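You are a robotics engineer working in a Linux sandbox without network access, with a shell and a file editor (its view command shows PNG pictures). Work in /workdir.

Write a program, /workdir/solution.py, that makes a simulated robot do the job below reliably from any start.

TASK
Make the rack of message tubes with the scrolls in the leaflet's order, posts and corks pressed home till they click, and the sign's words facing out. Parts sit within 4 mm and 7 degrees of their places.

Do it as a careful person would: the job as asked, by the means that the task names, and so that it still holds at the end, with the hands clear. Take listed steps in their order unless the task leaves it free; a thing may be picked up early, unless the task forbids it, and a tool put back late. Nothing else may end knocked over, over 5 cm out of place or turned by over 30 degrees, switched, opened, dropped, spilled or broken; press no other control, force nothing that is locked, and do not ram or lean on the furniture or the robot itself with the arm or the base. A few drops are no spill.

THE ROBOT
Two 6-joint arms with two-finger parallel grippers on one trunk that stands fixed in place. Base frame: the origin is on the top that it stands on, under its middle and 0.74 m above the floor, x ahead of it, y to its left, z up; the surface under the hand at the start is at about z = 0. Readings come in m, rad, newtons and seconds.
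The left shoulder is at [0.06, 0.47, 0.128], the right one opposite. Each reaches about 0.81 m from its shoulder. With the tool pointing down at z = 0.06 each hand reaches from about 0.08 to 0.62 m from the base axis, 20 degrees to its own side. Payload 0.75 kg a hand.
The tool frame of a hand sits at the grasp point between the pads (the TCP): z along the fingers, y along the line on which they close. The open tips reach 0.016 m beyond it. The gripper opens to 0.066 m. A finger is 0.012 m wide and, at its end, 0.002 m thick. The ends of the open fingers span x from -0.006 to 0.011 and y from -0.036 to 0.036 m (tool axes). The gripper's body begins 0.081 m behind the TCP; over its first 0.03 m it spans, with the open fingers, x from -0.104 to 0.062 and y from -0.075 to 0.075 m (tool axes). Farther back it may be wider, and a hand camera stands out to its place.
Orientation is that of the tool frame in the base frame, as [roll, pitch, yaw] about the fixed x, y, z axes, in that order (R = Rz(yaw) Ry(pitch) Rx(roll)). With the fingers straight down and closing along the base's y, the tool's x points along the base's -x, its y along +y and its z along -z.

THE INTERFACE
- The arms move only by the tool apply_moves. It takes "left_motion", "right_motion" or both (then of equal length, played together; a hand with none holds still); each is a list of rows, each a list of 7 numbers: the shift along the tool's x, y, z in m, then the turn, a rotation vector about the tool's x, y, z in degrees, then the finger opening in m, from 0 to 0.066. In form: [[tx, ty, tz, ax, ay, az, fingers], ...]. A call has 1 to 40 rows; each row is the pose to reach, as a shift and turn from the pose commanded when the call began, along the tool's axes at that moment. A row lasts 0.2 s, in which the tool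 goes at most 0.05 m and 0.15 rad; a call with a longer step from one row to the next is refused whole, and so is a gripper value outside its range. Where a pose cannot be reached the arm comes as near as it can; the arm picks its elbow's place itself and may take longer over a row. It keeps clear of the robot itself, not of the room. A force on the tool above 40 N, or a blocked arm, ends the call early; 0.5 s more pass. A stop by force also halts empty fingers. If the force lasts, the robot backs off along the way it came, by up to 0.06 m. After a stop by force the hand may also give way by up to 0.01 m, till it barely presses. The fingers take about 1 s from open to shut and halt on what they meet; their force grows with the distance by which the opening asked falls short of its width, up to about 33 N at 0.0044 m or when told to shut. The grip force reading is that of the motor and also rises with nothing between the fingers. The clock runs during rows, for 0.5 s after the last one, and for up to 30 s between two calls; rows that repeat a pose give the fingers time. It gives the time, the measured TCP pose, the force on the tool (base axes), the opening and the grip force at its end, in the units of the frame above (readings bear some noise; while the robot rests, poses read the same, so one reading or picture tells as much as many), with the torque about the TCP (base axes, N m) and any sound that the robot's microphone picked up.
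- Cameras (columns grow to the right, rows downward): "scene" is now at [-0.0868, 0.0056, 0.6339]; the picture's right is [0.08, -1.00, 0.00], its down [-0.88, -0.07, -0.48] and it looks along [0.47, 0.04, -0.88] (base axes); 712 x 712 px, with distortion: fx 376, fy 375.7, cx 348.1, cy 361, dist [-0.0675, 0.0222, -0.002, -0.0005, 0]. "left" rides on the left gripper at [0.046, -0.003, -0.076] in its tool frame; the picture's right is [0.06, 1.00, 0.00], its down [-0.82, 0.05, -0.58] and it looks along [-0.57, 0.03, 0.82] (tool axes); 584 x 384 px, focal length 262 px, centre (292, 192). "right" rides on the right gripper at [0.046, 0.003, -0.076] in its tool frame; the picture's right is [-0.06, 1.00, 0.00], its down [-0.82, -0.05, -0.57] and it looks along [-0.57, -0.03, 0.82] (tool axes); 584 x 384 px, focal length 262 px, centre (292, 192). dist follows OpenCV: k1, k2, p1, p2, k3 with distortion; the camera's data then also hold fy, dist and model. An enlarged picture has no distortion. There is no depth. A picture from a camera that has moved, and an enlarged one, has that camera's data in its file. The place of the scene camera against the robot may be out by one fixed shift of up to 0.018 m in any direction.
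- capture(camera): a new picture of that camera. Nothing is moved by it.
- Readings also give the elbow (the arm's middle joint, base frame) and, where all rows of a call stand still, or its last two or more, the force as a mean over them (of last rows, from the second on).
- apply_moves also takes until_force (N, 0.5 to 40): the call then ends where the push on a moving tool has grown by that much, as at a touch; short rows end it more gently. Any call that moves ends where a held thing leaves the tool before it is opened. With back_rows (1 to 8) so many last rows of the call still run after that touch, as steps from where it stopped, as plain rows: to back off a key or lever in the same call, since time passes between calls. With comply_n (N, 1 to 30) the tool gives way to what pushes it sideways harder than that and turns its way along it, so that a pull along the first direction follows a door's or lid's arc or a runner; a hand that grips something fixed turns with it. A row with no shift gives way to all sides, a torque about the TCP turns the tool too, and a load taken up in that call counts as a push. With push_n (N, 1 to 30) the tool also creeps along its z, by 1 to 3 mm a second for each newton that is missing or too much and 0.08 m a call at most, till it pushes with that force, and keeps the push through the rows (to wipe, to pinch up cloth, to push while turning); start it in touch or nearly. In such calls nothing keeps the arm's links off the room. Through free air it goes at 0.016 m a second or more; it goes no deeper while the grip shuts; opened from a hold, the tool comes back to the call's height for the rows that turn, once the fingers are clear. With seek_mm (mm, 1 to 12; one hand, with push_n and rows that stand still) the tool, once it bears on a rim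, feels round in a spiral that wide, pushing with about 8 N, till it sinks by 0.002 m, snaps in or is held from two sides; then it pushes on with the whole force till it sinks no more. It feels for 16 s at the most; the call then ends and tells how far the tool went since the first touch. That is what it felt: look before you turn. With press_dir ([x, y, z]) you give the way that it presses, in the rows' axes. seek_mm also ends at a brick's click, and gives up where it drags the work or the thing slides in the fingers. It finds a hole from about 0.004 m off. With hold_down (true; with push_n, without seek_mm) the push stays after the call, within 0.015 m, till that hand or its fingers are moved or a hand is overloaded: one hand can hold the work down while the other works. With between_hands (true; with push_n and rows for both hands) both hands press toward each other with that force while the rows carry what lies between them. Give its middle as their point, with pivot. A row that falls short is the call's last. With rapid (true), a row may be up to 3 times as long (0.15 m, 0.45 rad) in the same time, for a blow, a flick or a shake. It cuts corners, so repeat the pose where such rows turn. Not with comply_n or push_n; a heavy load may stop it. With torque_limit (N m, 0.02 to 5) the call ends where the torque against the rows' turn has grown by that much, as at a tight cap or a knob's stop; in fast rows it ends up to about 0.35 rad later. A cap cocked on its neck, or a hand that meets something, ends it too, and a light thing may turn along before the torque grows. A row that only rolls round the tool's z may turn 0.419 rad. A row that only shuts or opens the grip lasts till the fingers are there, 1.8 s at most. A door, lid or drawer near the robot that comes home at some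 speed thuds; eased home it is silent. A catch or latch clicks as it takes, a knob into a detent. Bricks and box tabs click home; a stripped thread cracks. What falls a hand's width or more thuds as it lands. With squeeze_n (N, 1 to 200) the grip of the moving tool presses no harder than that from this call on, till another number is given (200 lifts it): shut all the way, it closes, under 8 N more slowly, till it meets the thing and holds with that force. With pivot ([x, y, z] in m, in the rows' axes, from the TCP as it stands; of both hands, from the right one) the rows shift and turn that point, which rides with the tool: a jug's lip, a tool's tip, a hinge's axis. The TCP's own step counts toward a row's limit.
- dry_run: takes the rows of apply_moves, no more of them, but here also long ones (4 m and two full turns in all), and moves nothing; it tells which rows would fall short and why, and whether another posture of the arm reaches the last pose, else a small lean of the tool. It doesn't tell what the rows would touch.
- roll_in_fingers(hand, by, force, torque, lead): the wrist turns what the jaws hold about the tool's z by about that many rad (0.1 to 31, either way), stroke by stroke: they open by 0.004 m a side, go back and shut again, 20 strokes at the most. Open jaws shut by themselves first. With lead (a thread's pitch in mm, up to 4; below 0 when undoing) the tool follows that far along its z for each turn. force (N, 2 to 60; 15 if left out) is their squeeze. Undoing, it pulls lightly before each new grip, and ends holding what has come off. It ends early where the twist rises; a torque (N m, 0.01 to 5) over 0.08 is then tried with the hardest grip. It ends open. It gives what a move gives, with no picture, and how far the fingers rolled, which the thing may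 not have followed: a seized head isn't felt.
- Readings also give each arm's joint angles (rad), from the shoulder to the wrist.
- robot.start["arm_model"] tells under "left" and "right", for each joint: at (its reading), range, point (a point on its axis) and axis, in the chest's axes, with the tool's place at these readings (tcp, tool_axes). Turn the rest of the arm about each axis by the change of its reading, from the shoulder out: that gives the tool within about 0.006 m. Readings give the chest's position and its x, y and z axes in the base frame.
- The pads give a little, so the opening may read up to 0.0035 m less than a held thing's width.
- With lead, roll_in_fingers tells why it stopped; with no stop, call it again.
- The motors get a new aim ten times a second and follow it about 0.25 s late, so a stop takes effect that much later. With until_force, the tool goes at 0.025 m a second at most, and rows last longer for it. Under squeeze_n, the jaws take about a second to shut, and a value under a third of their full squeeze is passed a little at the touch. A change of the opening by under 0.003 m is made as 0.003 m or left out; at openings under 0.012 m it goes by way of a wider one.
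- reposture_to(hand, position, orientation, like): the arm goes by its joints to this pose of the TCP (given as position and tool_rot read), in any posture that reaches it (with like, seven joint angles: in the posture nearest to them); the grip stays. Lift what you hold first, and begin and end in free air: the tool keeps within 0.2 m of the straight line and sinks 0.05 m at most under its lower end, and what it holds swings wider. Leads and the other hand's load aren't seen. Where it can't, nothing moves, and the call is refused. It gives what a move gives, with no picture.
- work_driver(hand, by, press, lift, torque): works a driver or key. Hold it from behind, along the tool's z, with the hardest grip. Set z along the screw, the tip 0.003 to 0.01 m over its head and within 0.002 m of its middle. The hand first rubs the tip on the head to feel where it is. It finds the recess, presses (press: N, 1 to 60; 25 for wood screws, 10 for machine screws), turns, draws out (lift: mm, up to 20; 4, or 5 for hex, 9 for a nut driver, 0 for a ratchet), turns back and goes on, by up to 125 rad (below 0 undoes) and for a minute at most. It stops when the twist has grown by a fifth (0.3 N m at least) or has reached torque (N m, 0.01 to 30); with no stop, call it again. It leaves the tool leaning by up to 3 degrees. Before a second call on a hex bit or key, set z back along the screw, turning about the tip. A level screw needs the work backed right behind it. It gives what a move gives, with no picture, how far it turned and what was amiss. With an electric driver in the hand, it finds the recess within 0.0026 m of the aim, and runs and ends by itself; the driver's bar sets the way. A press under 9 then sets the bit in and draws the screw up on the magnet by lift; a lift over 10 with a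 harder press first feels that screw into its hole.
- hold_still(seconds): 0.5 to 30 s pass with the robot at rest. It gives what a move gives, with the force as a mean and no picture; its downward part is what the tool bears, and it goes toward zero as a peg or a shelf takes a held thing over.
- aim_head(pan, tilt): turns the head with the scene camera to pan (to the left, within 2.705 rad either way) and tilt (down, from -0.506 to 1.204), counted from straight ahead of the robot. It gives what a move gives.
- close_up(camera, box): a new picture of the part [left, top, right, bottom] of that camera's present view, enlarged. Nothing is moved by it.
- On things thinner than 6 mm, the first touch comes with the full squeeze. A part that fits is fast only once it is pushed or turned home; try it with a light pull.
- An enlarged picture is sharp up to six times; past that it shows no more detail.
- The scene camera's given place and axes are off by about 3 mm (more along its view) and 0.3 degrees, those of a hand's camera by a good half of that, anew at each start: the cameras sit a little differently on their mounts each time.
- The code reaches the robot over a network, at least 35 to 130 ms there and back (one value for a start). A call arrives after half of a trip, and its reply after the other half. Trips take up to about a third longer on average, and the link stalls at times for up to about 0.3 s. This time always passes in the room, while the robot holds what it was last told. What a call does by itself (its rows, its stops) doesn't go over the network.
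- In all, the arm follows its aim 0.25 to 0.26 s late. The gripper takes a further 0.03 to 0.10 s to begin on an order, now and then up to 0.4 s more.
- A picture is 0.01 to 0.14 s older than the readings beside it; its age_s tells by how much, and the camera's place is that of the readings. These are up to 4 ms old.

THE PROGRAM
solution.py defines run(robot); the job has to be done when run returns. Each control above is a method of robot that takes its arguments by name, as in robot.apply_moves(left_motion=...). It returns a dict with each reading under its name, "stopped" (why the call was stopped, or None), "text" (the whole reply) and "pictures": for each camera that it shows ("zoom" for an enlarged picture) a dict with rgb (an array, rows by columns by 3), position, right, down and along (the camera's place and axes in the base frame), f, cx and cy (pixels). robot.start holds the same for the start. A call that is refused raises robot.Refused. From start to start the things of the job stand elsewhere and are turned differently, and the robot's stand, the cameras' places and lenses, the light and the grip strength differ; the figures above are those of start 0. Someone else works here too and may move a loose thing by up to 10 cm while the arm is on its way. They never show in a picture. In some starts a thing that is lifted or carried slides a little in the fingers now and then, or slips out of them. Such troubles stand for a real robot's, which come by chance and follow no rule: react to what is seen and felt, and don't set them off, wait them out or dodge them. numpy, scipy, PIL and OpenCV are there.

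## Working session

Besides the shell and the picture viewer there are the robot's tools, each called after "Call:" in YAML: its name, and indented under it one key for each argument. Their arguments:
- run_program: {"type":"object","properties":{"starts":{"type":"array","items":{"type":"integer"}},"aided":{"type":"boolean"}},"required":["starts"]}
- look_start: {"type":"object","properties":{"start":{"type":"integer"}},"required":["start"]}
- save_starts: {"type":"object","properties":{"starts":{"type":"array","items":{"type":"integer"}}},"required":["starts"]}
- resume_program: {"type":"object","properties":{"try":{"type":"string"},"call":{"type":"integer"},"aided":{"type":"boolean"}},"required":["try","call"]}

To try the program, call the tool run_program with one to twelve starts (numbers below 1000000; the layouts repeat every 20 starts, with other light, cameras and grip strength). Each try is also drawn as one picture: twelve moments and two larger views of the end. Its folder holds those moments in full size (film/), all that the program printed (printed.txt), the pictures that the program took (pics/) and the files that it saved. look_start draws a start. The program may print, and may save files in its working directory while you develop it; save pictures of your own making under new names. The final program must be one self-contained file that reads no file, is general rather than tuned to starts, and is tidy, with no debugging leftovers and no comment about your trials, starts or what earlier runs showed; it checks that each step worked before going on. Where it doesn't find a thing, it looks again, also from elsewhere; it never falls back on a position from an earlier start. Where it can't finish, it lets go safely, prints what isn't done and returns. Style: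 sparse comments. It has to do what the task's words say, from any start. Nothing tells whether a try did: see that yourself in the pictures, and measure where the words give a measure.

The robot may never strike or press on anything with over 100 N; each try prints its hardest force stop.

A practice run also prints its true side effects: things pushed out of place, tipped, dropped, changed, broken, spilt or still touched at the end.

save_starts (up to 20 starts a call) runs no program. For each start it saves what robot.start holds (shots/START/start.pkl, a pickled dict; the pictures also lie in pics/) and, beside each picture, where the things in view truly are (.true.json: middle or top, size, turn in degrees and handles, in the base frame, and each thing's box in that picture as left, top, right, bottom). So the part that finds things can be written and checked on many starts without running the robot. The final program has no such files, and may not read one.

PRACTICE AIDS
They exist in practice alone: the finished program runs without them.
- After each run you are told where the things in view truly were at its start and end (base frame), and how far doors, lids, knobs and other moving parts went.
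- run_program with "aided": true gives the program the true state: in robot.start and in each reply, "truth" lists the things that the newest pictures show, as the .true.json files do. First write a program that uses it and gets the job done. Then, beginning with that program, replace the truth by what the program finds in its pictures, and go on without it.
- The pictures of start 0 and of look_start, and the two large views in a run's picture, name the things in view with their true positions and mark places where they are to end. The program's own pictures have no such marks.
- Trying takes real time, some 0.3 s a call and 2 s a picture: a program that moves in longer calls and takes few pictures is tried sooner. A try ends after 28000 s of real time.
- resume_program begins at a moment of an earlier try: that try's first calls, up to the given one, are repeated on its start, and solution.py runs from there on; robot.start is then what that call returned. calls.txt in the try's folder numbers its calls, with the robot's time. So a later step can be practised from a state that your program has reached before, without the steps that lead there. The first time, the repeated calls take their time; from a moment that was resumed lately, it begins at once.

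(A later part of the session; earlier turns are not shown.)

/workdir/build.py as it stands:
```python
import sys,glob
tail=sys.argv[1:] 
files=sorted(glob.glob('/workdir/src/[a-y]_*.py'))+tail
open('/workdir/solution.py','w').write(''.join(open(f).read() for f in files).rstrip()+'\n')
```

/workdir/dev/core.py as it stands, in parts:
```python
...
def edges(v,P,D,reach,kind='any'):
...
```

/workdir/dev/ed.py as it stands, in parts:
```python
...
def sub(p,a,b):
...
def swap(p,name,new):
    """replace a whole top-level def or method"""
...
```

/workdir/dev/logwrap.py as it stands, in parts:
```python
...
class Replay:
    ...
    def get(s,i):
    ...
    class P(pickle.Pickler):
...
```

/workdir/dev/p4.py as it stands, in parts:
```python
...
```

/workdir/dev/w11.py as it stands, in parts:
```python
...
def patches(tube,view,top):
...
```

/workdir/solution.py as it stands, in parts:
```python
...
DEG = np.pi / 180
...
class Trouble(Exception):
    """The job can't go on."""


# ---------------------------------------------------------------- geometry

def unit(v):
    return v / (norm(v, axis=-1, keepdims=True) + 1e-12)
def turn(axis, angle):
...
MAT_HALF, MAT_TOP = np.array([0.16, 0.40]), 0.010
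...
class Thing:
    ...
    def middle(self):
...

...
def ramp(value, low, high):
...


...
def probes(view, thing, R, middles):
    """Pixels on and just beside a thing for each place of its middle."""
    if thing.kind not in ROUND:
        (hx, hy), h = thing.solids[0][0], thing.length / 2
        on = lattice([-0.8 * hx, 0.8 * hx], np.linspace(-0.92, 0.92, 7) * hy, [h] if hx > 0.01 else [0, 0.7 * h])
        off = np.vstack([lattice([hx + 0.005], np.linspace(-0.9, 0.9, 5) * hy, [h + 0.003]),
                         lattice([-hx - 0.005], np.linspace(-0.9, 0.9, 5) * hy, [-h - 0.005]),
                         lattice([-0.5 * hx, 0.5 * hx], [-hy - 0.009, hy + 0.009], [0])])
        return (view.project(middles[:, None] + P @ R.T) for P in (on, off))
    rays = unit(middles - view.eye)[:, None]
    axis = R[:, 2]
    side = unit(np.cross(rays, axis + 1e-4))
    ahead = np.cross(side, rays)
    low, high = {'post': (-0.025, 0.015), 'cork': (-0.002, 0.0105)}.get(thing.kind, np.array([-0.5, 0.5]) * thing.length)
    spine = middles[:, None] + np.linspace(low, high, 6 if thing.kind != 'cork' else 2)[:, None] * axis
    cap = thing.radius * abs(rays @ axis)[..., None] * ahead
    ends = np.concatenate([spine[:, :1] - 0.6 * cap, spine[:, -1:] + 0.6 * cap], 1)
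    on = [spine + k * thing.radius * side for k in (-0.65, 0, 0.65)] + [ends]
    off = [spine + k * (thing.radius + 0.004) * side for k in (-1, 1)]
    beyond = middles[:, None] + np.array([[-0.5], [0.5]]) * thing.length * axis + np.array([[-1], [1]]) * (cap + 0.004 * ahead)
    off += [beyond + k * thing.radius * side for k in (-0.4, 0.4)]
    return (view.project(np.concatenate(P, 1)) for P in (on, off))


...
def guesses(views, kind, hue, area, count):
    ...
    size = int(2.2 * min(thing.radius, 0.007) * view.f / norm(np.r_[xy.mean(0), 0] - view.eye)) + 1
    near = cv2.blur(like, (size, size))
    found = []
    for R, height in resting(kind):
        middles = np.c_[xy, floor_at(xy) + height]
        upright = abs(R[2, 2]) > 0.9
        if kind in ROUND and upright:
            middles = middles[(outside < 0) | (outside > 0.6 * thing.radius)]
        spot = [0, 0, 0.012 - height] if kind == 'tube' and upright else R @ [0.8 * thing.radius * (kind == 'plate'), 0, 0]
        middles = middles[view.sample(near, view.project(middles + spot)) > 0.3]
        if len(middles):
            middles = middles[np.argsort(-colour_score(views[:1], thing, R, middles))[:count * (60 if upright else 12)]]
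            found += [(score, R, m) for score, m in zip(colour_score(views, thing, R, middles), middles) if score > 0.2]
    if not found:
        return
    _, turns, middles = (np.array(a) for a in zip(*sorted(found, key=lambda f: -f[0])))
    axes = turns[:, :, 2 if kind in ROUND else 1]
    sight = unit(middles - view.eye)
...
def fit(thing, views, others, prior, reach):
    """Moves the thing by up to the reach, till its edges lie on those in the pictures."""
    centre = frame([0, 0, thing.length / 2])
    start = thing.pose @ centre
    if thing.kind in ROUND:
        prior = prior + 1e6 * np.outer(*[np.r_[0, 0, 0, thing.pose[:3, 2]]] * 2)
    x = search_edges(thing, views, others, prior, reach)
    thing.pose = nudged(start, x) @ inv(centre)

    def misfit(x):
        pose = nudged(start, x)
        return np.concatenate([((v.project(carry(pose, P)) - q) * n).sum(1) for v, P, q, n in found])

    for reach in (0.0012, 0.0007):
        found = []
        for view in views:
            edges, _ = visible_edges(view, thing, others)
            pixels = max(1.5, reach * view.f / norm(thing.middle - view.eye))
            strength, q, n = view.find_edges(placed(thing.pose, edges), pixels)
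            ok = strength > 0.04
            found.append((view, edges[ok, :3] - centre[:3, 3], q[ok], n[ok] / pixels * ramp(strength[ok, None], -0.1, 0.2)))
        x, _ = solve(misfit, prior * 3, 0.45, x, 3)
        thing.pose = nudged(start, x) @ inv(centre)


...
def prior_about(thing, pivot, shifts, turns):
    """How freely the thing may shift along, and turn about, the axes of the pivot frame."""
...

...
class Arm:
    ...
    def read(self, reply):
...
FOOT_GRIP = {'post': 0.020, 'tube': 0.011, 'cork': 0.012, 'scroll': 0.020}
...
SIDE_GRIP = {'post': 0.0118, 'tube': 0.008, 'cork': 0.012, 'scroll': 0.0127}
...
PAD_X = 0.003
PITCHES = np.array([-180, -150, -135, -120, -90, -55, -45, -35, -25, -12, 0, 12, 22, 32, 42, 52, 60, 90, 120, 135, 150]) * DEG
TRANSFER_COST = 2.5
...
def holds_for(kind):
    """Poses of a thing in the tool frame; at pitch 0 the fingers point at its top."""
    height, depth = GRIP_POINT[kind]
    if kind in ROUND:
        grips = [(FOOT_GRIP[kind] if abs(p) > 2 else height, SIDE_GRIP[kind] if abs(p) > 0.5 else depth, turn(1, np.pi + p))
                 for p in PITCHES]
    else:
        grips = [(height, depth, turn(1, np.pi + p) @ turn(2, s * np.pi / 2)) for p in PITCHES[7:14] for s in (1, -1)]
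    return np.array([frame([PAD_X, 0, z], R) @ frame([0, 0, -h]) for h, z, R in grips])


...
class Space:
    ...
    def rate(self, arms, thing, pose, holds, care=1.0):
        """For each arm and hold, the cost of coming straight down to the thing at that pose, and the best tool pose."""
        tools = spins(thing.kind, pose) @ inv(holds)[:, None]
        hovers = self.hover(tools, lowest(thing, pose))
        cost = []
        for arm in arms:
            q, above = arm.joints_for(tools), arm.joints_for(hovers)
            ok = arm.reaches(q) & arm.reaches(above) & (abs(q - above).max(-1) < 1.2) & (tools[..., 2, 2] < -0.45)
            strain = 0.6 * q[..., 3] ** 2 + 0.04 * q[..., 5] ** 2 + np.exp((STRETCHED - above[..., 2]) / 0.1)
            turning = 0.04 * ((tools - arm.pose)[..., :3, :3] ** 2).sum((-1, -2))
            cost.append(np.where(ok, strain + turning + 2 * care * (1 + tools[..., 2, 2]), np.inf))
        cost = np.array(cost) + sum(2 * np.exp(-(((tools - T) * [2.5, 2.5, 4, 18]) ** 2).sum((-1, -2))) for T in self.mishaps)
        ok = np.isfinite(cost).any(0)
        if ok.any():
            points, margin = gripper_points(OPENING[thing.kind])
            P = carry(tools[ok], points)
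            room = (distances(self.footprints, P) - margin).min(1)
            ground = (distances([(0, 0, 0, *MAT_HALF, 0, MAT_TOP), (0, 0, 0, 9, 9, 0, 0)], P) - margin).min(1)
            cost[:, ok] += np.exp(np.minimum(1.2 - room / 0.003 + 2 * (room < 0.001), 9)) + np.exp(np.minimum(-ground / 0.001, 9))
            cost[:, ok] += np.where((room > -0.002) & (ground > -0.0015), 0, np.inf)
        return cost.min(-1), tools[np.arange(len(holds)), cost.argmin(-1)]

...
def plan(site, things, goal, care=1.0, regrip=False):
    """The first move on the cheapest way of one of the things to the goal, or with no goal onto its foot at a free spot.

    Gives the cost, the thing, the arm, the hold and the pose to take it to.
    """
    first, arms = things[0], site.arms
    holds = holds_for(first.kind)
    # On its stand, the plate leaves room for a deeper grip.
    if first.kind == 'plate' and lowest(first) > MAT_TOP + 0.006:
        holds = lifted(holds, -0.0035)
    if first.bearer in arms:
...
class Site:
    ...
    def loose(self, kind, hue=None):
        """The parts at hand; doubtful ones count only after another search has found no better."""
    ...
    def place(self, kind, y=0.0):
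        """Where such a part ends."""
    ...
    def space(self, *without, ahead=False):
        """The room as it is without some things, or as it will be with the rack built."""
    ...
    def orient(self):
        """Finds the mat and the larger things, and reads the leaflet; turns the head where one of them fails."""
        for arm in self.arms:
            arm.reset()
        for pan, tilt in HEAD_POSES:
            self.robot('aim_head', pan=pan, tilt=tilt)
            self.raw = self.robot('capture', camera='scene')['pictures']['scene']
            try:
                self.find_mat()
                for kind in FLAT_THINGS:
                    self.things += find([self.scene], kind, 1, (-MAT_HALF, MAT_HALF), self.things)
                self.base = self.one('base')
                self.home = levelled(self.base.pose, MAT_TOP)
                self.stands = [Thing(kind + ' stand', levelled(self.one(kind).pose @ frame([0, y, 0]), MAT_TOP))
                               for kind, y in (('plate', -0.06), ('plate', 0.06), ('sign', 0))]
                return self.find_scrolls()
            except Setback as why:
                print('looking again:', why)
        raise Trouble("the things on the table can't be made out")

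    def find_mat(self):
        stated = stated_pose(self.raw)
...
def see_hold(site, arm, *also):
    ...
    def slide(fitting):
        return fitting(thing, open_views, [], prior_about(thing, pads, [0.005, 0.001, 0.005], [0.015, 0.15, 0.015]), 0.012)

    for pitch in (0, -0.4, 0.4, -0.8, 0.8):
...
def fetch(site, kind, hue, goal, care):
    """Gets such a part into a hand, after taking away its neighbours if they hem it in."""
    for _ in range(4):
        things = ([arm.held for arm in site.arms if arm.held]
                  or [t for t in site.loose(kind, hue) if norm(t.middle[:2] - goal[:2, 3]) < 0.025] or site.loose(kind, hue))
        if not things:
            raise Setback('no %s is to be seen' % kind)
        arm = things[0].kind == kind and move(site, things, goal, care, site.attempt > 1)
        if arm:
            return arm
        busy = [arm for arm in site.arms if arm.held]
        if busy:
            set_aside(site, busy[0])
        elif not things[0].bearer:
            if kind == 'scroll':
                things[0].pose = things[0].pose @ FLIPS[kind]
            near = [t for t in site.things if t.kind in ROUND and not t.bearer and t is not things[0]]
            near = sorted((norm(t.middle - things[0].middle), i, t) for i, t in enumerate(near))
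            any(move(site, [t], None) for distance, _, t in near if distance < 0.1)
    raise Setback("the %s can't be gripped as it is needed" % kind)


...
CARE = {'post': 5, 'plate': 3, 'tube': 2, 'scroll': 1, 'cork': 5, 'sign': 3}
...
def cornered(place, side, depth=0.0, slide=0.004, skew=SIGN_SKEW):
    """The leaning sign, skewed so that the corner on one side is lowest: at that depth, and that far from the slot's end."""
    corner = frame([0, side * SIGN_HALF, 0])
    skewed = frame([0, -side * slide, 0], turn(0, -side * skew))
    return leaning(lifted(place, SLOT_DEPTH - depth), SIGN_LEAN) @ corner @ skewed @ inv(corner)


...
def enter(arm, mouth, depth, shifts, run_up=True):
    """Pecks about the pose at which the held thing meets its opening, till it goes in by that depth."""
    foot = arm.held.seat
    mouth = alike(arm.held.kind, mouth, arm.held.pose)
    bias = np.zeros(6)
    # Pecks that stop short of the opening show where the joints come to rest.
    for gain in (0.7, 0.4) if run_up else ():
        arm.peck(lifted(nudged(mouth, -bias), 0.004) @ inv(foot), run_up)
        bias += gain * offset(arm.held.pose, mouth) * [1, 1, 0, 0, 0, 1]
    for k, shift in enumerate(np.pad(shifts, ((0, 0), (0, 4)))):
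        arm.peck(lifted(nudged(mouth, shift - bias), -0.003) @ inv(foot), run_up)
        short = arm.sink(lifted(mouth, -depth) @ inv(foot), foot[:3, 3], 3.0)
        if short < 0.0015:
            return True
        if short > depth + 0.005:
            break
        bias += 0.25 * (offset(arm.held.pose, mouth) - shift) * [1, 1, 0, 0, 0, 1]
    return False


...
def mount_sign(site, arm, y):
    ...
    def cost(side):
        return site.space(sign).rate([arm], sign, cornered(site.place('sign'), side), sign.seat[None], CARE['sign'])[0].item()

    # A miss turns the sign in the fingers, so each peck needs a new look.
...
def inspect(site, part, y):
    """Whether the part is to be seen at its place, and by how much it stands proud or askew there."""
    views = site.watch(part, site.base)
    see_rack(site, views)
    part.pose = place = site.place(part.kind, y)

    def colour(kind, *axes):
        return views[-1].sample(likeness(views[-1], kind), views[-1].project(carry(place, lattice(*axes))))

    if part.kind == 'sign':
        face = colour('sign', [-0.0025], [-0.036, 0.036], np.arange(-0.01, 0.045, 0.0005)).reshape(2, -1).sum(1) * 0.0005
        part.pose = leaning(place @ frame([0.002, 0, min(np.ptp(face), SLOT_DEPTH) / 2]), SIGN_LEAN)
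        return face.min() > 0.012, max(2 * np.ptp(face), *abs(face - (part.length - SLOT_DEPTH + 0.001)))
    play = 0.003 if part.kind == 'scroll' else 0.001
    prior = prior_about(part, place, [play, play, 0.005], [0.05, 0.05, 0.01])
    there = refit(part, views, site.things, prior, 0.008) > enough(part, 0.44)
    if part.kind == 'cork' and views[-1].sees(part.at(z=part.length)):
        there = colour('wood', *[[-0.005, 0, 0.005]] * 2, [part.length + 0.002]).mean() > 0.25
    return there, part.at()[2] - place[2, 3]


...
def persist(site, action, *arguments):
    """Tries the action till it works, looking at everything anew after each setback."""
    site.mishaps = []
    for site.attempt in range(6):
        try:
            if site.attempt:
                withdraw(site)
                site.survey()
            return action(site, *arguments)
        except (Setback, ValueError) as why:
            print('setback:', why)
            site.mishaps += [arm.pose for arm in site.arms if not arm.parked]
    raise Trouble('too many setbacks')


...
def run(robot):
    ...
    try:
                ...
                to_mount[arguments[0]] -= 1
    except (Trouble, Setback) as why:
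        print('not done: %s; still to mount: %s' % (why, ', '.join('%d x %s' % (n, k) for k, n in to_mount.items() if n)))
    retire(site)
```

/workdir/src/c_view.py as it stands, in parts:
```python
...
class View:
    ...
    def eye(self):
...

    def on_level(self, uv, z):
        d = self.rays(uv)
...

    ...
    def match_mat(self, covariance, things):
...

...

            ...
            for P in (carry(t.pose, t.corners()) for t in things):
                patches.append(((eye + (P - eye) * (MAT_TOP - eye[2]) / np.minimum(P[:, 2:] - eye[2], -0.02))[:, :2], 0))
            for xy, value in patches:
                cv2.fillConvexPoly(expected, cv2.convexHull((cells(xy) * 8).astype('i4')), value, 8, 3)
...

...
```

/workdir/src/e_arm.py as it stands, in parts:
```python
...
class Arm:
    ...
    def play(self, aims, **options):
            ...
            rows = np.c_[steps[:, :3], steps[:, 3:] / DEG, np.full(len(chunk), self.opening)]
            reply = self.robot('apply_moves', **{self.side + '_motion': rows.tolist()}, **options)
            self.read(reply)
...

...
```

```bash
cd /workdir && python3 - <<'E'
exec(open('/workdir/dev/ed.py').read())
swap('c','on_level','')
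sub('c','''                patches.append(((eye + (P - eye) * (MAT_TOP - eye[2]) / np.minimum(P[:, 2:] - eye[2], -0.02))[:, :2], 0))
''','''                shadow = eye + (P - eye) * (MAT_TOP - eye[2]) / np.minimum(P[:, 2:] - eye[2], -0.02)
                patches.append((shadow[:, :2], 0))
''')
sub('d','''    low, high = {'post': (-0.025, 0.015), 'cork': (-0.002, 0.0105)}.get(thing.kind, np.array([-0.5, 0.5]) * thing.length)
''','''    half, ways = thing.length / 2, np.array([[-1], [1]])
    low, high = {'post': (-0.025, 0.015), 'cork': (-0.002, 0.0105)}.get(thing.kind, (-half, half))
''')
sub('d',"    beyond = middles[:, None] + np.array([[-0.5], [0.5]]) * thing.length * axis + np.array([[-1], [1]]) * (cap + 0.004 * ahead)\n","    beyond = middles[:, None] + ways * (half * axis + cap + 0.004 * ahead)\n")
sub('d','''        spot = [0, 0, 0.012 - height] if kind == 'tube' and upright else R @ [0.8 * thing.radius * (kind == 'plate'), 0, 0]
''','''        spot = R @ [0.8 * thing.radius * (kind == 'plate'), 0, (0.012 - height) * (kind == 'tube' and upright)]
''')
sub('d','''            found.append((view, edges[ok, :3] - centre[:3, 3], q[ok], n[ok] / pixels * ramp(strength[ok, None], -0.1, 0.2)))
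''','''            weight = ramp(strength[ok, None], -0.1, 0.2) / pixels
            found.append((view, edges[ok, :3] - centre[:3, 3], q[ok], n[ok] * weight))
''')
sub('f',"PITCHES = np.array([-180, -150, -135, -120, -90, -55, -45, -35, -25, -12, 0, 12, 22, 32, 42, 52, 60, 90, 120, 135, 150]) * DEG","PITCHES = DEG * np.array([-180, -150, -135, -120, -90, -55, -45, -35, -25, -12,\n                          0, 12, 22, 32, 42, 52, 60, 90, 120, 135, 150])")
sub('f','''        grips = [(FOOT_GRIP[kind] if abs(p) > 2 else height, SIDE_GRIP[kind] if abs(p) > 0.5 else depth, turn(1, np.pi + p))
                 for p in PITCHES]
''','''        grips = [(FOOT_GRIP[kind] if abs(p) > 2 else height, SIDE_GRIP[kind] if abs(p) > 0.5 else depth,
                  turn(1, np.pi + p)) for p in PITCHES]
''')
sub('f','''        cost = np.array(cost) + sum(2 * np.exp(-(((tools - T) * [2.5, 2.5, 4, 18]) ** 2).sum((-1, -2))) for T in self.mishaps)
''','''        cost = np.array(cost)
        for mishap in self.mishaps:
            cost += 2 * np.exp(-(((tools - mishap) * [2.5, 2.5, 4, 18]) ** 2).sum((-1, -2)))
''')
sub('f','''            cost[:, ok] += np.exp(np.minimum(1.2 - room / 0.003 + 2 * (room < 0.001), 9)) + np.exp(np.minimum(-ground / 0.001, 9))
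''','''            cost[:, ok] += np.exp(np.minimum([1.2 - room / 0.003 + 2 * (room < 0.001), -ground / 0.001], 9)).sum(0)
''')
sub('f','''    """The first move on the cheapest way of one of the things to the goal, or with no goal onto its foot at a free spot.
''','''    """The first move on the cheapest way of one of the things to the goal, or without one onto its foot at a free spot.
''')
sub('h','''        return fitting(thing, open_views, [], prior_about(thing, pads, [0.005, 0.001, 0.005], [0.015, 0.15, 0.015]), 0.012)
''','''        prior = prior_about(thing, pads, [0.005, 0.001, 0.005], [0.015, 0.15, 0.015])
        return fitting(thing, open_views, [], prior, 0.012)
''')
sub('h','''        things = ([arm.held for arm in site.arms if arm.held]
                  or [t for t in site.loose(kind, hue) if norm(t.middle[:2] - goal[:2, 3]) < 0.025] or site.loose(kind, hue))
''','''        in_the_way = [t for t in site.loose(kind, hue) if norm(t.middle[:2] - goal[:2, 3]) < 0.025]
        things = [arm.held for arm in site.arms if arm.held] or in_the_way or site.loose(kind, hue)
''')
sub('i','''    """The leaning sign, skewed so that the corner on one side is lowest: at that depth, and that far from the slot's end."""
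''','''    """The leaning sign, skewed so that its corner on one side is at that depth, and that far from the slot's end."""
''')
sub('i','''        return site.space(sign).rate([arm], sign, cornered(site.place('sign'), side), sign.seat[None], CARE['sign'])[0].item()
''','''        pose = cornered(site.place('sign'), side)
        return site.space(sign).rate([arm], sign, pose, sign.seat[None], CARE['sign'])[0].item()
''')
sub('i','''        face = colour('sign', [-0.0025], [-0.036, 0.036], np.arange(-0.01, 0.045, 0.0005)).reshape(2, -1).sum(1) * 0.0005
''','''        heights = np.arange(-0.01, 0.045, 0.0005)
        face = colour('sign', [-0.0025], [-0.036, 0.036], heights).reshape(2, -1).sum(1) * 0.0005
''')
sub('i','''        print('not done: %s; still to mount: %s' % (why, ', '.join('%d x %s' % (n, k) for k, n in to_mount.items() if n)))
''','''        left = ', '.join('%d x %s' % (n, kind) for kind, n in to_mount.items() if n)
        print('not done: %s; still to mount: %s' % (why, left))
''')
sub('i',"for k, shift in enumerate(np.pad(shifts, ((0, 0), (0, 4)))):","for shift in np.pad(shifts, ((0, 0), (0, 4))):")
sub('a','''    """The job can't go on."""
''','''    """The job can't go on."""


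# A fit that breaks down on a poor picture counts as a setback too.
SETBACKS = (Setback, ValueError, cv2.error)
''')
sub('i',"except (Setback, ValueError) as why:","except SETBACKS as why:")
sub('i',"        except Setback as why:\n            print('setback:', why)\n\n\ndef run","        except SETBACKS as why:\n            print('setback:', why)\n\n\ndef run")
sub('i',"except (Trouble, Setback) as why:","except (Trouble, *SETBACKS) as why:")
sub('g',"except Setback as why:","except SETBACKS as why:")
E
awk 'length>120{print FILENAME":"FNR": "$0}' src/*.py; sed -n 60,68p src/c_view.py; python3 build.py dev/devtail.py; python3 dev/p4.py runs/058_start120 runs/058_start125 runs/058_start169; python3 dev/p2.py | head -4; python3 build.py; python3 -c "
import importlib.util as u;s=u.spec_from_file_location('s','/workdir/solution.py');m=u.module_from_spec(s);s.loader.exec_module(m);print('ok')"; tail -20 solution.py
```

```text
    def rays(self, uv):
        return np.concatenate([(uv - self.centre) / self.f, np.ones(uv.shape[:-1] + (1,))], -1) @ self.pose[:3, :3].T

    def sample(self, image, uv):
        flat = np.clip(uv.reshape(-1, 2), -10, 1e4).astype('f4')
        padded = np.pad(flat, ((0, 1024 - len(flat) % 1024), (0, 0))).reshape(-1, 1024, 2)
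        out = cv2.remap(image, padded, None, cv2.INTER_LINEAR, borderMode=cv2.BORDER_CONSTANT)
        return out.reshape((-1,) + image.shape[2:])[:len(flat)].reshape(uv.shape[:-1] + image.shape[2:])
058_start120 12 12 15s corks [np.float64(1.0), np.float64(1.0), np.float64(1.0), np.float64(1.0), np.float64(0.5)] []
058_start125 12 12 15s corks [np.float64(1.0), np.float64(1.0), np.float64(1.0), np.float64(1.0), np.float64(1.0)] []
058_start169 12 12 16s corks [np.float64(1.0), np.float64(1.0), np.float64(1.0), np.float64(1.0), np.float64(1.0)] []
057_start109 [212.2 242.9  10.9] [ 99.2 -10.4   7.3] leaflet [181.1   0.2   0.4] [ -0. 100.   0.]
  pitch -120 5 room 2.0 ground -2.0 [-104.  -24.  -88.] [ 41.8 285.   27.8] elbow 1.65
  pitch 90 3 room -10.8 ground -2.8 [-20. -75. -78.] [254.9 206.6 124.2] elbow 0.56
  pitch 120 0 room 4.9 ground -2.0 [-12.3 -27.5  -6. ] [182.9 218.3  28.8] elbow 1.62
ok
                if arm.held:
                    set_aside(site, arm)
                    site.park(arm)
            return
        except SETBACKS as why:
            print('setback:', why)


def run(robot):
    site, to_mount = Site(robot), dict(PARTS)
    try:
        site.orient()
        for action, *arguments in steps(site):
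            persist(site, action, *arguments)
            if action is install:
                to_mount[arguments[0]] -= 1
    except (Trouble, *SETBACKS) as why:
        left = ', '.join('%d x %s' % (n, kind) for kind, n in to_mount.items() if n)
        print('not done: %s; still to mount: %s' % (why, left))
    retire(site)
```

Call:
run_program:
  starts: [200,201,202,203,204,205,206,207]

```text
start 200: the program ran to its end; ended at 890 s after 647 calls; force stops 0; side effects: none; picture: runs/059_start200/film.png
truly, at the start (base frame, m): rack top plate middle [0.27, 0.015, 0.021], turned -90.0 degrees; message tube middle [0.475, 0.343, 0.053], turned 100.0 degrees; pink message scroll middle [0.437, -0.292, 0.046], turned -90.0 degrees; message tube middle [0.507, 0.474, 0.012], turned -176.0 degrees; yellow message scroll middle [0.437, -0.151, 0.046], turned -90.0 degrees; message tube middle [0.396, 0.298, 0.053], turned 178.0 degrees; green message scroll middle [0.437, -0.339, 0.046], turned -90.0 degrees; message tube middle [0.509, 0.118, 0.053], turned 161.0 degrees; blue message scroll middle [0.437, -0.198, 0.046], turned -90.0 degrees; message tube middle [0.481, 0.172, 0.053], turned -111.0 degrees; purple message scroll middle [0.437, -0.245, 0.046], turned -90.0 degrees; rack sign middle [0.27, -0.225, 0.025], turned -90.0 degrees; rack post middle [0.185, 0.107, 0.011], turned -71.0 degrees; rack post middle [0.27, 0.388, 0.019], turned 162.0 degrees; cork stopper middle [0.389, 0.345, 0.021], turned -18.0 degrees; cork stopper middle [0.514, 0.279, 0.021], turned 39.0 degrees
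truly, at the end (base frame, m): rack top plate middle [0.389, 0.015, 0.069], turned -90.0 degrees; message tube middle [0.388, 0.056, 0.063], turned 58.0 degrees; pink message scroll middle [0.388, 0.097, 0.057], turned 60.0 degrees; message tube middle [0.389, 0.096, 0.063], turned 4.0 degrees; yellow message scroll middle [0.387, 0.056, 0.057], turned -40.0 degrees; message tube middle [0.389, 0.015, 0.063], turned 159.0 degrees; green message scroll middle [0.389, 0.016, 0.057], turned -49.0 degrees; message tube middle [0.389, -0.023, 0.063], turned 141.0 degrees; blue message scroll middle [0.389, -0.024, 0.057], turned -65.0 degrees; message tube middle [0.389, -0.064, 0.063], turned -141.0 degrees; purple message scroll middle [0.388, -0.066, 0.057], turned -79.0 degrees; rack sign middle [0.355, 0.016, 0.035], turned -90.0 degrees; rack post middle [0.389, 0.125, 0.051], turned -27.0 degrees; rack post middle [0.388, -0.095, 0.051], turned 146.0 degrees; cork stopper middle [0.388, 0.056, 0.107], turned -81.0 degrees; cork stopper middle [0.389, 0.096, 0.107], turned 6.0 degrees

start 201: the program ran to its end; ended at 898 s after 704 calls; force stops 0; side effects: none; picture: runs/059_start201/film.png
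truly, at the start (base frame, m): rack top plate middle [0.27, 0.015, 0.021], turned -90.0 degrees; message tube middle [0.371, 0.306, 0.053], turned -169.0 degrees; pink message scroll middle [0.437, -0.292, 0.046], turned -90.0 degrees; message tube middle [0.489, 0.397, 0.053], turned 82.0 degrees; yellow message scroll middle [0.437, -0.151, 0.046], turned -90.0 degrees; message tube middle [0.351, 0.247, 0.053], turned 26.0 degrees; green message scroll middle [0.437, -0.339, 0.046], turned -90.0 degrees; message tube middle [0.483, 0.153, 0.053], turned 164.0 degrees; blue message scroll middle [0.437, -0.198, 0.046], turned -90.0 degrees; message tube middle [0.5, 0.091, 0.053], turned 12.0 degrees; purple message scroll middle [0.437, -0.245, 0.046], turned -90.0 degrees; rack sign middle [0.27, -0.225, 0.025], turned -90.0 degrees; rack post middle [0.277, 0.167, 0.019], turned 40.0 degrees; rack post middle [0.268, 0.213, 0.019], turned 153.0 degrees; cork stopper middle [0.501, 0.347, 0.021], turned 47.0 degrees; cork stopper middle [0.351, 0.386, 0.021], turned 54.0 degrees
truly, at the end (base frame, m): rack top plate middle [0.389, 0.015, 0.069], turned -90.0 degrees; message tube middle [0.389, -0.025, 0.063], turned 161.0 degrees; pink message scroll middle [0.387, 0.096, 0.057], turned 60.0 degrees; message tube middle [0.388, 0.055, 0.063], turned 43.0 degrees; yellow message scroll middle [0.387, 0.057, 0.057], turned -58.0 degrees; message tube middle [0.388, 0.015, 0.063], turned 7.0 degrees; green message scroll middle [0.387, 0.016, 0.057], turned -46.0 degrees; message tube middle [0.389, -0.064, 0.063], turned 145.0 degrees; blue message scroll middle [0.388, -0.025, 0.057], turned -46.0 degrees; message tube middle [0.388, 0.095, 0.063],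 turned -9.0 degrees; purple message scroll middle [0.388, -0.063, 0.057], turned -80.0 degrees; rack sign middle [0.355, 0.015, 0.035], turned -90.0 degrees; rack post middle [0.388, 0.125, 0.051], turned 26.0 degrees; rack post middle [0.388, -0.095, 0.051], turned 135.0 degrees; cork stopper middle [0.388, 0.055, 0.107], turned -4.0 degrees; cork stopper middle [0.388, 0.095, 0.107], turned 23.0 degrees
setback: the cork is not where it was

start 202: the program ran to its end; ended at 1345 s after 936 calls; force stops 0; side effects: none; picture: runs/059_start202/film.png
truly, at the start (base frame, m): rack top plate middle [0.27, 0.015, 0.021], turned -90.0 degrees; message tube middle [0.393, 0.255, 0.053], turned 24.0 degrees; pink message scroll middle [0.437, -0.292, 0.046], turned -90.0 degrees; message tube middle [0.493, 0.249, 0.053], turned 39.0 degrees; yellow message scroll middle [0.437, -0.151, 0.046], turned -90.0 degrees; message tube middle [0.379, 0.465, 0.012], turned -1.0 degrees; green message scroll middle [0.437, -0.339, 0.046], turned -90.0 degrees; message tube middle [0.497, 0.142, 0.053], turned -62.0 degrees; blue message scroll middle [0.437, -0.198, 0.046], turned -90.0 degrees; message tube middle [0.483, -0.015, 0.053], turned -2.0 degrees; purple message scroll middle [0.437, -0.245, 0.046], turned -90.0 degrees; rack sign middle [0.27, -0.225, 0.025], turned -90.0 degrees; rack post middle [0.217, -0.036, 0.019], turned -6.0 degrees; rack post middle [0.192, 0.014, 0.014], turned -150.0 degrees; cork stopper middle [0.51, 0.402, 0.021], turned 40.0 degrees; cork stopper middle [0.386, 0.334, 0.021], turned 17.0 degrees
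truly, at the end (base frame, m): rack top plate middle [0.393, 0.016, 0.069], turned -89.0 degrees; message tube middle [0.392, 0.015, 0.063], turned -6.0 degrees; pink message scroll middle [0.392, 0.096, 0.057], turned 60.0 degrees; message tube middle [0.393, -0.024, 0.063], turned 11.0 degrees; yellow message scroll middle [0.39, 0.055, 0.057], turned -59.0 degrees; message tube middle [0.39, 0.095, 0.063], turned -166.0 degrees; green message scroll middle [0.39, 0.015, 0.057], turned -36.0 degrees; message tube middle [0.391, 0.056, 0.063], turned -92.0 degrees; blue message scroll middle [0.392, -0.024, 0.057], turned -109.0 degrees; message tube middle [0.394, -0.064, 0.063], turned -2.0 degrees; purple message scroll middle [0.393, -0.064, 0.057], turned -98.0 degrees; rack sign middle [0.341, 0.014, 0.022], turned -89.0 degrees; rack post middle [0.39, 0.125, 0.051], turned -96.0 degrees; rack post middle [0.395, -0.095, 0.051], turned 104.0 degrees; cork stopper middle [0.39, 0.095, 0.107], turned 33.0 degrees; cork stopper middle [0.391, 0.056, 0.107], turned -33.0 degrees
setback: the cork is not where it was
setback: the sign has left its place
setback: no sign is to be seen
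setback: no sign is to be seen
setback: no sign is to be seen
setback: no sign is to be seen
setback: no sign is to be seen
not done: too many setbacks; still to mount: 1 x sign

start 203: the program ran to its end; ended at 724 s after 475 calls; force stops 0; side effects: none; picture: runs/059_start203/film.png
truly, at the start (base frame, m): rack top plate middle [0.27, 0.015, 0.021], turned -90.0 degrees; message tube middle [0.491, 0.413, 0.053], turned 81.0 degrees; pink message scroll middle [0.437, -0.292, 0.046], turned -90.0 degrees; message tube middle [0.585, 0.303, 0.012], turned 84.0 degrees; yellow message scroll middle [0.437, -0.151, 0.046], turned -90.0 degrees; message tube middle [0.325, 0.308, 0.053], turned -26.0 degrees; green message scroll middle [0.437, -0.339, 0.046], turned -90.0 degrees; message tube middle [0.49, 0.114, 0.053], turned -2.0 degrees; blue message scroll middle [0.437, -0.198, 0.046], turned -90.0 degrees; message tube middle [0.447, 0.119, 0.053], turned -109.0 degrees; purple message scroll middle [0.437, -0.245, 0.046], turned -90.0 degrees; rack sign middle [0.27, -0.225, 0.025], turned -90.0 degrees; rack post middle [0.214, 0.102, 0.019], turned -5.0 degrees; rack post middle [0.238, 0.318, 0.019], turned -140.0 degrees; cork stopper middle [0.346, 0.376, 0.021], turned -38.0 degrees; cork stopper middle [0.392, 0.29, 0.021], turned 95.0 degrees
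truly, at the end (base frame, m): rack top plate middle [0.387, 0.014, 0.069], turned -90.0 degrees; message tube middle [0.386, 0.015, 0.063], turned 41.0 degrees; pink message scroll middle [0.437, -0.292, 0.046], turned -90.0 degrees; message tube middle [0.677, 0.281, 0.012], turned 84.0 degrees; yellow message scroll middle [0.437, -0.151, 0.046], turned -90.0 degrees; message tube middle [0.386, -0.065, 0.063], turned -57.0 degrees; green message scroll middle [0.437, -0.339, 0.046], turned -90.0 degrees; message tube middle [0.387, 0.055, 0.063], turned -23.0 degrees; blue message scroll middle [0.437, -0.198, 0.046], turned -90.0 degrees; message tube middle [0.386, -0.025, 0.063], turned -130.0 degrees; purple message scroll middle [0.437, -0.245, 0.046], turned -90.0 degrees; rack sign middle [0.27, -0.225, 0.025], turned -90.0 degrees; rack post middle [0.387, 0.125, 0.051], turned -96.0 degrees; rack post middle [0.387, -0.095, 0.051], turned 65.0 degrees; cork stopper middle [0.346, 0.376, 0.021], turned -38.0 degrees; cork stopper middle [0.392, 0.29, 0.021], turned 95.0 degrees
setback: the tube is not where it was
setback: the tube is not where it was
setback: the tube can't be gripped as it is needed
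setback: the tube is not where it was
setback: the tube can't be gripped as it is needed
setback: the tube can't be gripped as it is needed
not done: too many setbacks; still to mount: 1 x tube, 5 x scroll, 5 x cork, 1 x sign

start 204: the program ran to its end; ended at 1018 s after 702 calls; force stops 0; side effects: none; picture: runs/059_start204/film.png
truly, at the start (base frame, m): rack top plate middle [0.27, 0.015, 0.021], turned -90.0 degrees; message tube middle [0.504, 0.314, 0.053], turned 117.0 degrees; pink message scroll middle [0.437, -0.292, 0.046], turned -90.0 degrees; message tube middle [0.507, 0.378, 0.053], turned 131.0 degrees; yellow message scroll middle [0.437, -0.151, 0.046], turned -90.0 degrees; message tube middle [0.371, 0.402, 0.053], turned 47.0 degrees; green message scroll middle [0.437, -0.339, 0.046], turned -90.0 degrees; message tube middle [0.364, 0.181, 0.053], turned 140.0 degrees; blue message scroll middle [0.437, -0.198, 0.046], turned -90.0 degrees; message tube middle [0.452, -0.049, 0.053], turned -169.0 degrees; purple message scroll middle [0.437, -0.245, 0.046], turned -90.0 degrees; rack sign middle [0.27, -0.225, 0.025], turned -90.0 degrees; rack post middle [0.17, 0.212, 0.009], turned 139.0 degrees; rack post middle [0.183, 0.287, 0.009], turned 159.0 degrees; cork stopper middle [0.479, 0.271, 0.021], turned 178.0 degrees; cork stopper middle [0.434, 0.431, 0.013], turned -179.0 degrees
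truly, at the end (base frame, m): rack top plate middle [0.388, 0.015, 0.069], turned -90.0 degrees; message tube middle [0.387, 0.095, 0.063], turned 67.0 degrees; pink message scroll middle [0.386, 0.096, 0.057], turned -52.0 degrees; message tube middle [0.386, 0.056, 0.063], turned 91.0 degrees; yellow message scroll middle [0.386, 0.057, 0.057], turned -59.0 degrees; message tube middle [0.387, -0.024, 0.063], turned -3.0 degrees; green message scroll middle [0.385, 0.014, 0.057], turned -46.0 degrees; message tube middle [0.387, 0.015, 0.063], turned 120.0 degrees; blue message scroll middle [0.387, -0.023, 0.057], turned -48.0 degrees; message tube middle [0.387, -0.065, 0.063], turned -167.0 degrees; purple message scroll middle [0.388, -0.065, 0.057], turned -79.0 degrees; rack sign middle [0.354, 0.015, 0.035], turned -90.0 degrees; rack post middle [0.388, -0.095, 0.051], turned -66.0 degrees; rack post middle [0.387, 0.125, 0.051], turned -124.0 degrees; cork stopper middle [0.386, 0.056, 0.107], turned 119.0 degrees; cork stopper middle [0.387, -0.065, 0.107], turned 34.0 degrees
setback: no cork is to be seen

start 205: the program ran to its end; ended at 897 s after 646 calls; force stops 0; side effects: none; picture: runs/059_start205/film.png
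truly, at the start (base frame, m): rack top plate middle [0.27, 0.015, 0.021], turned -90.0 degrees; message tube middle [0.383, 0.396, 0.053], turned 10.0 degrees; pink message scroll middle [0.437, -0.292, 0.046], turned -90.0 degrees; message tube middle [0.33, 0.369, 0.053], turned 66.0 degrees; yellow message scroll middle [0.437, -0.151, 0.046], turned -90.0 degrees; message tube middle [0.576, 0.407, 0.012], turned 90.0 degrees; green message scroll middle [0.437, -0.339, 0.046], turned -90.0 degrees; message tube middle [0.51, 0.091, 0.053], turned -80.0 degrees; blue message scroll middle [0.437, -0.198, 0.046], turned -90.0 degrees; message tube middle [0.503, 0.008, 0.053], turned 88.0 degrees; purple message scroll middle [0.437, -0.245, 0.046], turned -90.0 degrees; rack sign middle [0.27, -0.225, 0.025], turned -90.0 degrees; rack post middle [0.187, 0.238, 0.011], turned 122.0 degrees; rack post middle [0.224, 0.316, 0.019], turned 138.0 degrees; cork stopper middle [0.353, 0.259, 0.021], turned 104.0 degrees; cork stopper middle [0.394, 0.329, 0.021], turned 34.0 degrees
truly, at the end (base frame, m): rack top plate middle [0.388, 0.016, 0.069], turned -90.0 degrees; message tube middle [0.387, 0.015, 0.063], turned -41.0 degrees; pink message scroll middle [0.387, 0.095, 0.057], turned 59.0 degrees; message tube middle [0.388, -0.025, 0.063], turned 27.0 degrees; yellow message scroll middle [0.386, 0.056, 0.057], turned -60.0 degrees; message tube middle [0.387, 0.096, 0.063], turned 39.0 degrees; green message scroll middle [0.387, 0.016, 0.057], turned -55.0 degrees; message tube middle [0.388, -0.064, 0.063], turned -99.0 degrees; blue message scroll middle [0.387, -0.025, 0.057], turned -48.0 degrees; message tube middle [0.387, 0.056, 0.063],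 turned 89.0 degrees; purple message scroll middle [0.387, -0.064, 0.057], turned -80.0 degrees; rack sign middle [0.354, 0.015, 0.035], turned -90.0 degrees; rack post middle [0.388, -0.095, 0.051], turned 17.0 degrees; rack post middle [0.387, 0.125, 0.051], turned 56.0 degrees; cork stopper middle [0.387, 0.096, 0.107], turned 84.0 degrees; cork stopper middle [0.387, 0.056, 0.107], turned -25.0 degrees

start 206: the program ran to its end; ended at 927 s after 675 calls; force stops 0; side effects: none; picture: runs/059_start206/film.png
truly, at the start (base frame, m): rack top plate middle [0.27, 0.015, 0.021], turned -90.0 degrees; message tube middle [0.336, 0.277, 0.053], turned -102.0 degrees; pink message scroll middle [0.437, -0.292, 0.046], turned -90.0 degrees; message tube middle [0.412, 0.465, 0.012], turned -5.0 degrees; yellow message scroll middle [0.437, -0.151, 0.046], turned -90.0 degrees; message tube middle [0.519, 0.317, 0.053], turned -158.0 degrees; green message scroll middle [0.437, -0.339, 0.046], turned -90.0 degrees; message tube middle [0.493, 0.193, 0.053], turned -62.0 degrees; blue message scroll middle [0.437, -0.198, 0.046], turned -90.0 degrees; message tube middle [0.458, -0.016, 0.053], turned 51.0 degrees; purple message scroll middle [0.437, -0.245, 0.046], turned -90.0 degrees; rack sign middle [0.27, -0.225, 0.025], turned -90.0 degrees; rack post middle [0.184, -0.057, 0.009], turned -178.0 degrees; rack post middle [0.179, 0.008, 0.009], turned 44.0 degrees; cork stopper middle [0.508, 0.264, 0.021], turned -102.0 degrees; cork stopper middle [0.337, 0.432, 0.013], turned -180.0 degrees
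truly, at the end (base frame, m): rack top plate middle [0.39, 0.015, 0.069], turned -90.0 degrees; message tube middle [0.39, 0.016, 0.063], turned -132.0 degrees; pink message scroll middle [0.391, 0.095, 0.057], turned -44.0 degrees; message tube middle [0.388, 0.094, 0.063], turned 150.0 degrees; yellow message scroll middle [0.39, 0.055, 0.057], turned -59.0 degrees; message tube middle [0.389, -0.025, 0.063], turned 162.0 degrees; green message scroll middle [0.392, 0.017, 0.057], turned -49.0 degrees; message tube middle [0.388, 0.055, 0.063], turned -92.0 degrees; blue message scroll middle [0.391, -0.024, 0.057], turned -42.0 degrees; message tube middle [0.39, -0.065, 0.063], turned 51.0 degrees; purple message scroll middle [0.39, -0.064, 0.057], turned -70.0 degrees; rack sign middle [0.355, 0.016, 0.035], turned -90.0 degrees; rack post middle [0.389, -0.094, 0.051], turned 174.0 degrees; rack post middle [0.389, 0.126, 0.051], turned 35.0 degrees; cork stopper middle [0.388, 0.095, 0.107], turned -140.0 degrees; cork stopper middle [0.39, -0.065, 0.107], turned -39.0 degrees

start 207: the program ran to its end; ended at 1012 s after 740 calls; force stops 0; side effects: none; picture: runs/059_start207/film.png
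truly, at the start (base frame, m): rack top plate middle [0.27, 0.015, 0.021], turned -90.0 degrees; message tube middle [0.339, 0.27, 0.053], turned -133.0 degrees; pink message scroll middle [0.437, -0.292, 0.046], turned -90.0 degrees; message tube middle [0.52, 0.361, 0.053], turned -80.0 degrees; yellow message scroll middle [0.437, -0.151, 0.046], turned -90.0 degrees; message tube middle [0.316, 0.362, 0.053], turned -112.0 degrees; green message scroll middle [0.437, -0.339, 0.046], turned -90.0 degrees; message tube middle [0.437, 0.225, 0.056], turned -90.0 degrees; blue message scroll middle [0.437, -0.198, 0.046], turned -90.0 degrees; message tube middle [0.502, -0.125, 0.053], turned -70.0 degrees; purple message scroll middle [0.437, -0.245, 0.046], turned -90.0 degrees; rack sign middle [0.27, -0.225, 0.025], turned -90.0 degrees; rack post middle [0.25, 0.367, 0.019], turned -153.0 degrees; rack post middle [0.2, 0.294, 0.017], turned 146.0 degrees; cork stopper middle [0.476, 0.279, 0.021], turned 155.0 degrees; cork stopper middle [0.567, 0.274, 0.011], turned 63.0 degrees
truly, at the end (base frame, m): rack top plate middle [0.389, 0.015, 0.069], turned -90.0 degrees; message tube middle [0.39, -0.065, 0.063], turned -154.0 degrees; pink message scroll middle [0.391, 0.097, 0.057], turned 59.0 degrees; message tube middle [0.389, 0.055, 0.063], turned -130.0 degrees; yellow message scroll middle [0.391, 0.055, 0.057], turned -60.0 degrees; message tube middle [0.39, 0.014, 0.063], turned -123.0 degrees; green message scroll middle [0.39, 0.015, 0.057], turned -54.0 degrees; message tube middle [0.389, -0.025, 0.063], turned -100.0 degrees; blue message scroll middle [0.389, -0.025, 0.057], turned -49.0 degrees; message tube middle [0.389, 0.095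, 0.063], turned -90.0 degrees; purple message scroll middle [0.39, -0.065, 0.057], turned -81.0 degrees; rack sign middle [0.355, 0.015, 0.035], turned -90.0 degrees; rack post middle [0.389, -0.095, 0.051], turned 119.0 degrees; rack post middle [0.388, 0.125, 0.051], turned -96.0 degrees; cork stopper middle [0.389, 0.055, 0.107], turned 95.0 degrees; cork stopper middle [0.39, -0.065, 0.107], turned 126.0 degrees
setback: no tube is to be seen
```

View /workdir/runs/059_start202/film.png

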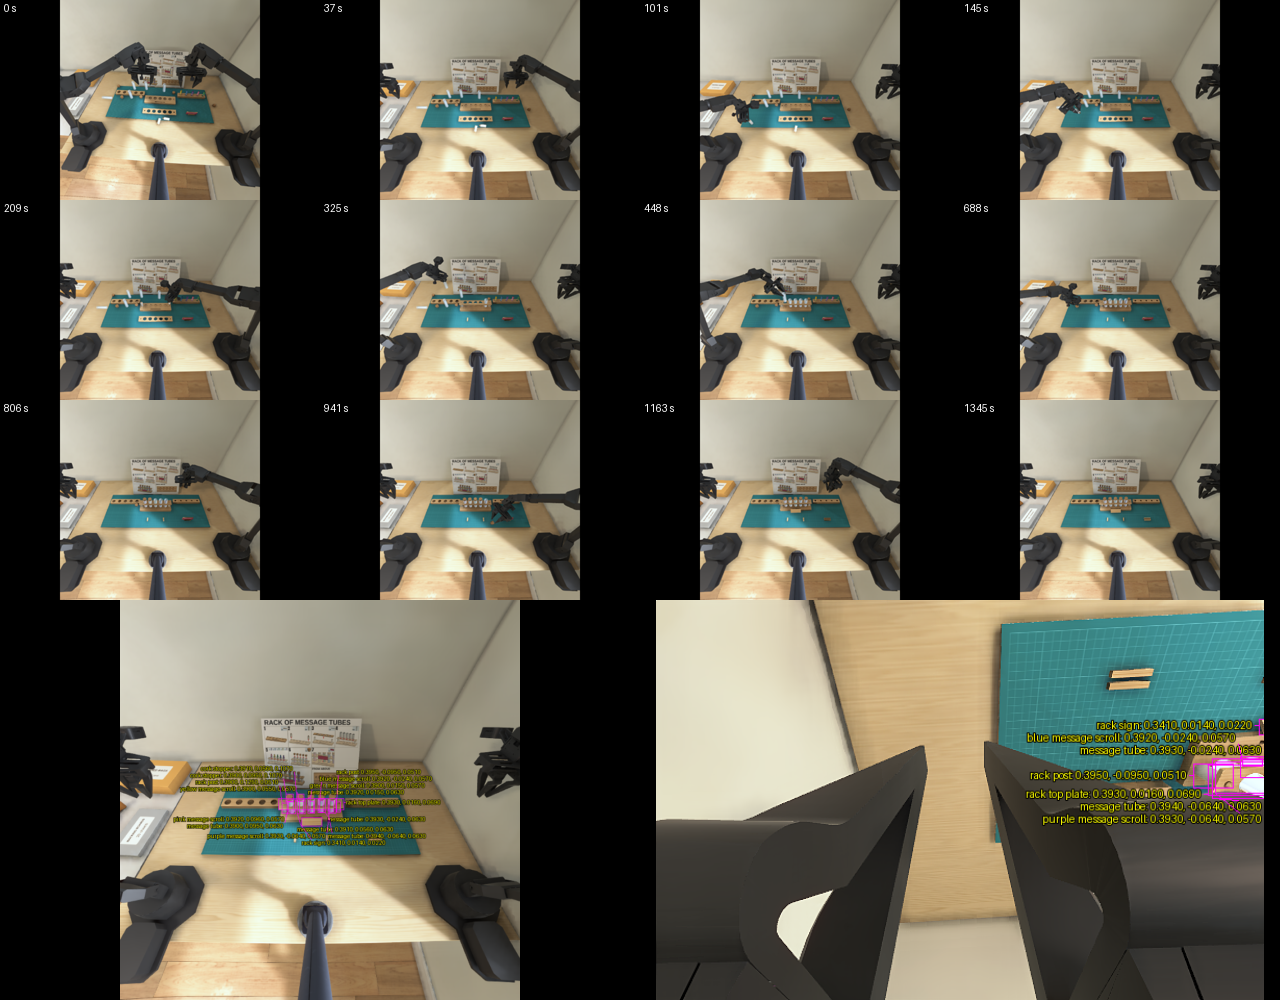

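```bash
cd /workdir && ls runs/059_start202 runs/059_start202/film; ls runs/059_start202/pics | tail -5; sed -n 1,3p runs/059_start202/calls.txt | cut -c1-300; wc -l runs/059_start202/calls.txt; cat runs/059_start202/pics/$(ls runs/059_start202/pics | grep json | sed -n 100p) | head -c 600
```

```text
runs/059_start202:
calls.txt
film
film.png
pics
printed.txt
solution.py

runs/059_start202/film:
00_0s.png
01_37s.png
02_101s.png
03_145s.png
04_209s.png
05_325s.png
06_448s.png
07_688s.png
08_806s.png
09_941s.png
10_1163s.png
11_1345s.png
985_right.png
988_right.json
988_right.png
991_right.json
991_right.png
1 1.7 s reposture_to
2 3.4 s reposture_to
3 4.6 s aim_head
936 runs/059_start202/calls.txt
{"position": [0.3345, -0.1007, 0.2131], "right": [-0.7255, 0.6875, -0.0301], "down": [0.4315, 0.4886, 0.7584], "along": [0.5361, 0.5373, -0.6512], "f": 262.1, "cx": 292.0, "cy": 192.0, "age_s": 0.03}
```

```bash
cd /workdir && awk '$2>=935 && $2<=1020' runs/059_start202/calls.txt | tr '\n' ';' | sed 's/apply_moves/mv/g'; echo; ls runs/059_start202/pics | grep png | awk -F_ '$1>=690 && $1<=840' | tr '\n' ' '
```

```text
646 937.1 s mv;647 939.6 s mv;648 939.7 s capture;649 939.9 s close_up;650 941.0 s mv;651 942.6 s mv;652 943.4 s mv;653 944.5 s mv;654 947.5 s mv;655 951.1 s mv;656 954.0 s mv;657 954.1 s capture;658 954.3 s close_up;659 955.8 s mv;660 956.6 s mv;661 957.7 s mv;662 960.5 s mv;663 965.9 s mv;664 968.4 s mv;665 968.5 s capture;666 968.7 s close_up;667 970.0 s mv;668 971.2 s mv;669 972.0 s mv;670 973.2 s mv;671 976.3 s mv;672 979.1 s mv;673 980.4 s mv;674 980.5 s capture;675 980.7 s close_up;676 983.4 s mv;677 985.8 s mv;678 988.3 s mv;679 989.1 s mv;680 991.7 s mv;681 992.5 s mv;682 993.4 s mv;683 994.2 s mv;684 995.1 s mv;685 995.9 s mv;686 997.0 s mv;687 997.8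 s mv;688 998.8 s mv;689 1000.2 s mv;690 1000.4 s capture;691 1000.5 s close_up;692 1002.2 s mv;693 1003.3 s mv;694 1003.4 s capture;695 1004.7 s mv;696 1007.2 s mv;697 1008.0 s mv;698 1009.0 s mv;699 1010.0 s mv;700 1010.9 s mv;701 1012.1 s mv;702 1013.3 s mv;703 1015.4 s mv;704 1017.6 s mv;705 1017.7 s capture;706 1018.8 s mv;707 1020.0 s mv;
692_right.png 693_zoom.png 700_right.png 701_zoom.png 710_right.png 711_zoom.png 718_right.png 719_zoom.png 727_right.png 728_zoom.png 744_right.png 745_zoom.png 748_right.png 759_right.png 767_right.png 768_zoom.png 784_right.png 785_zoom.png 787_right.png 788_zoom.png 790_right.png 791_zoom.png 793_right.png 794_zoom.png 796_right.png 797_zoom.png 805_right.png 806_zoom.png 812_zoom.png 813_zoom.png 814_zoom.png 815_zoom.png 818_left.png 821_left.png 824_left.png 827_left.png 832_right.png 835_right.png 838_right.png 
```

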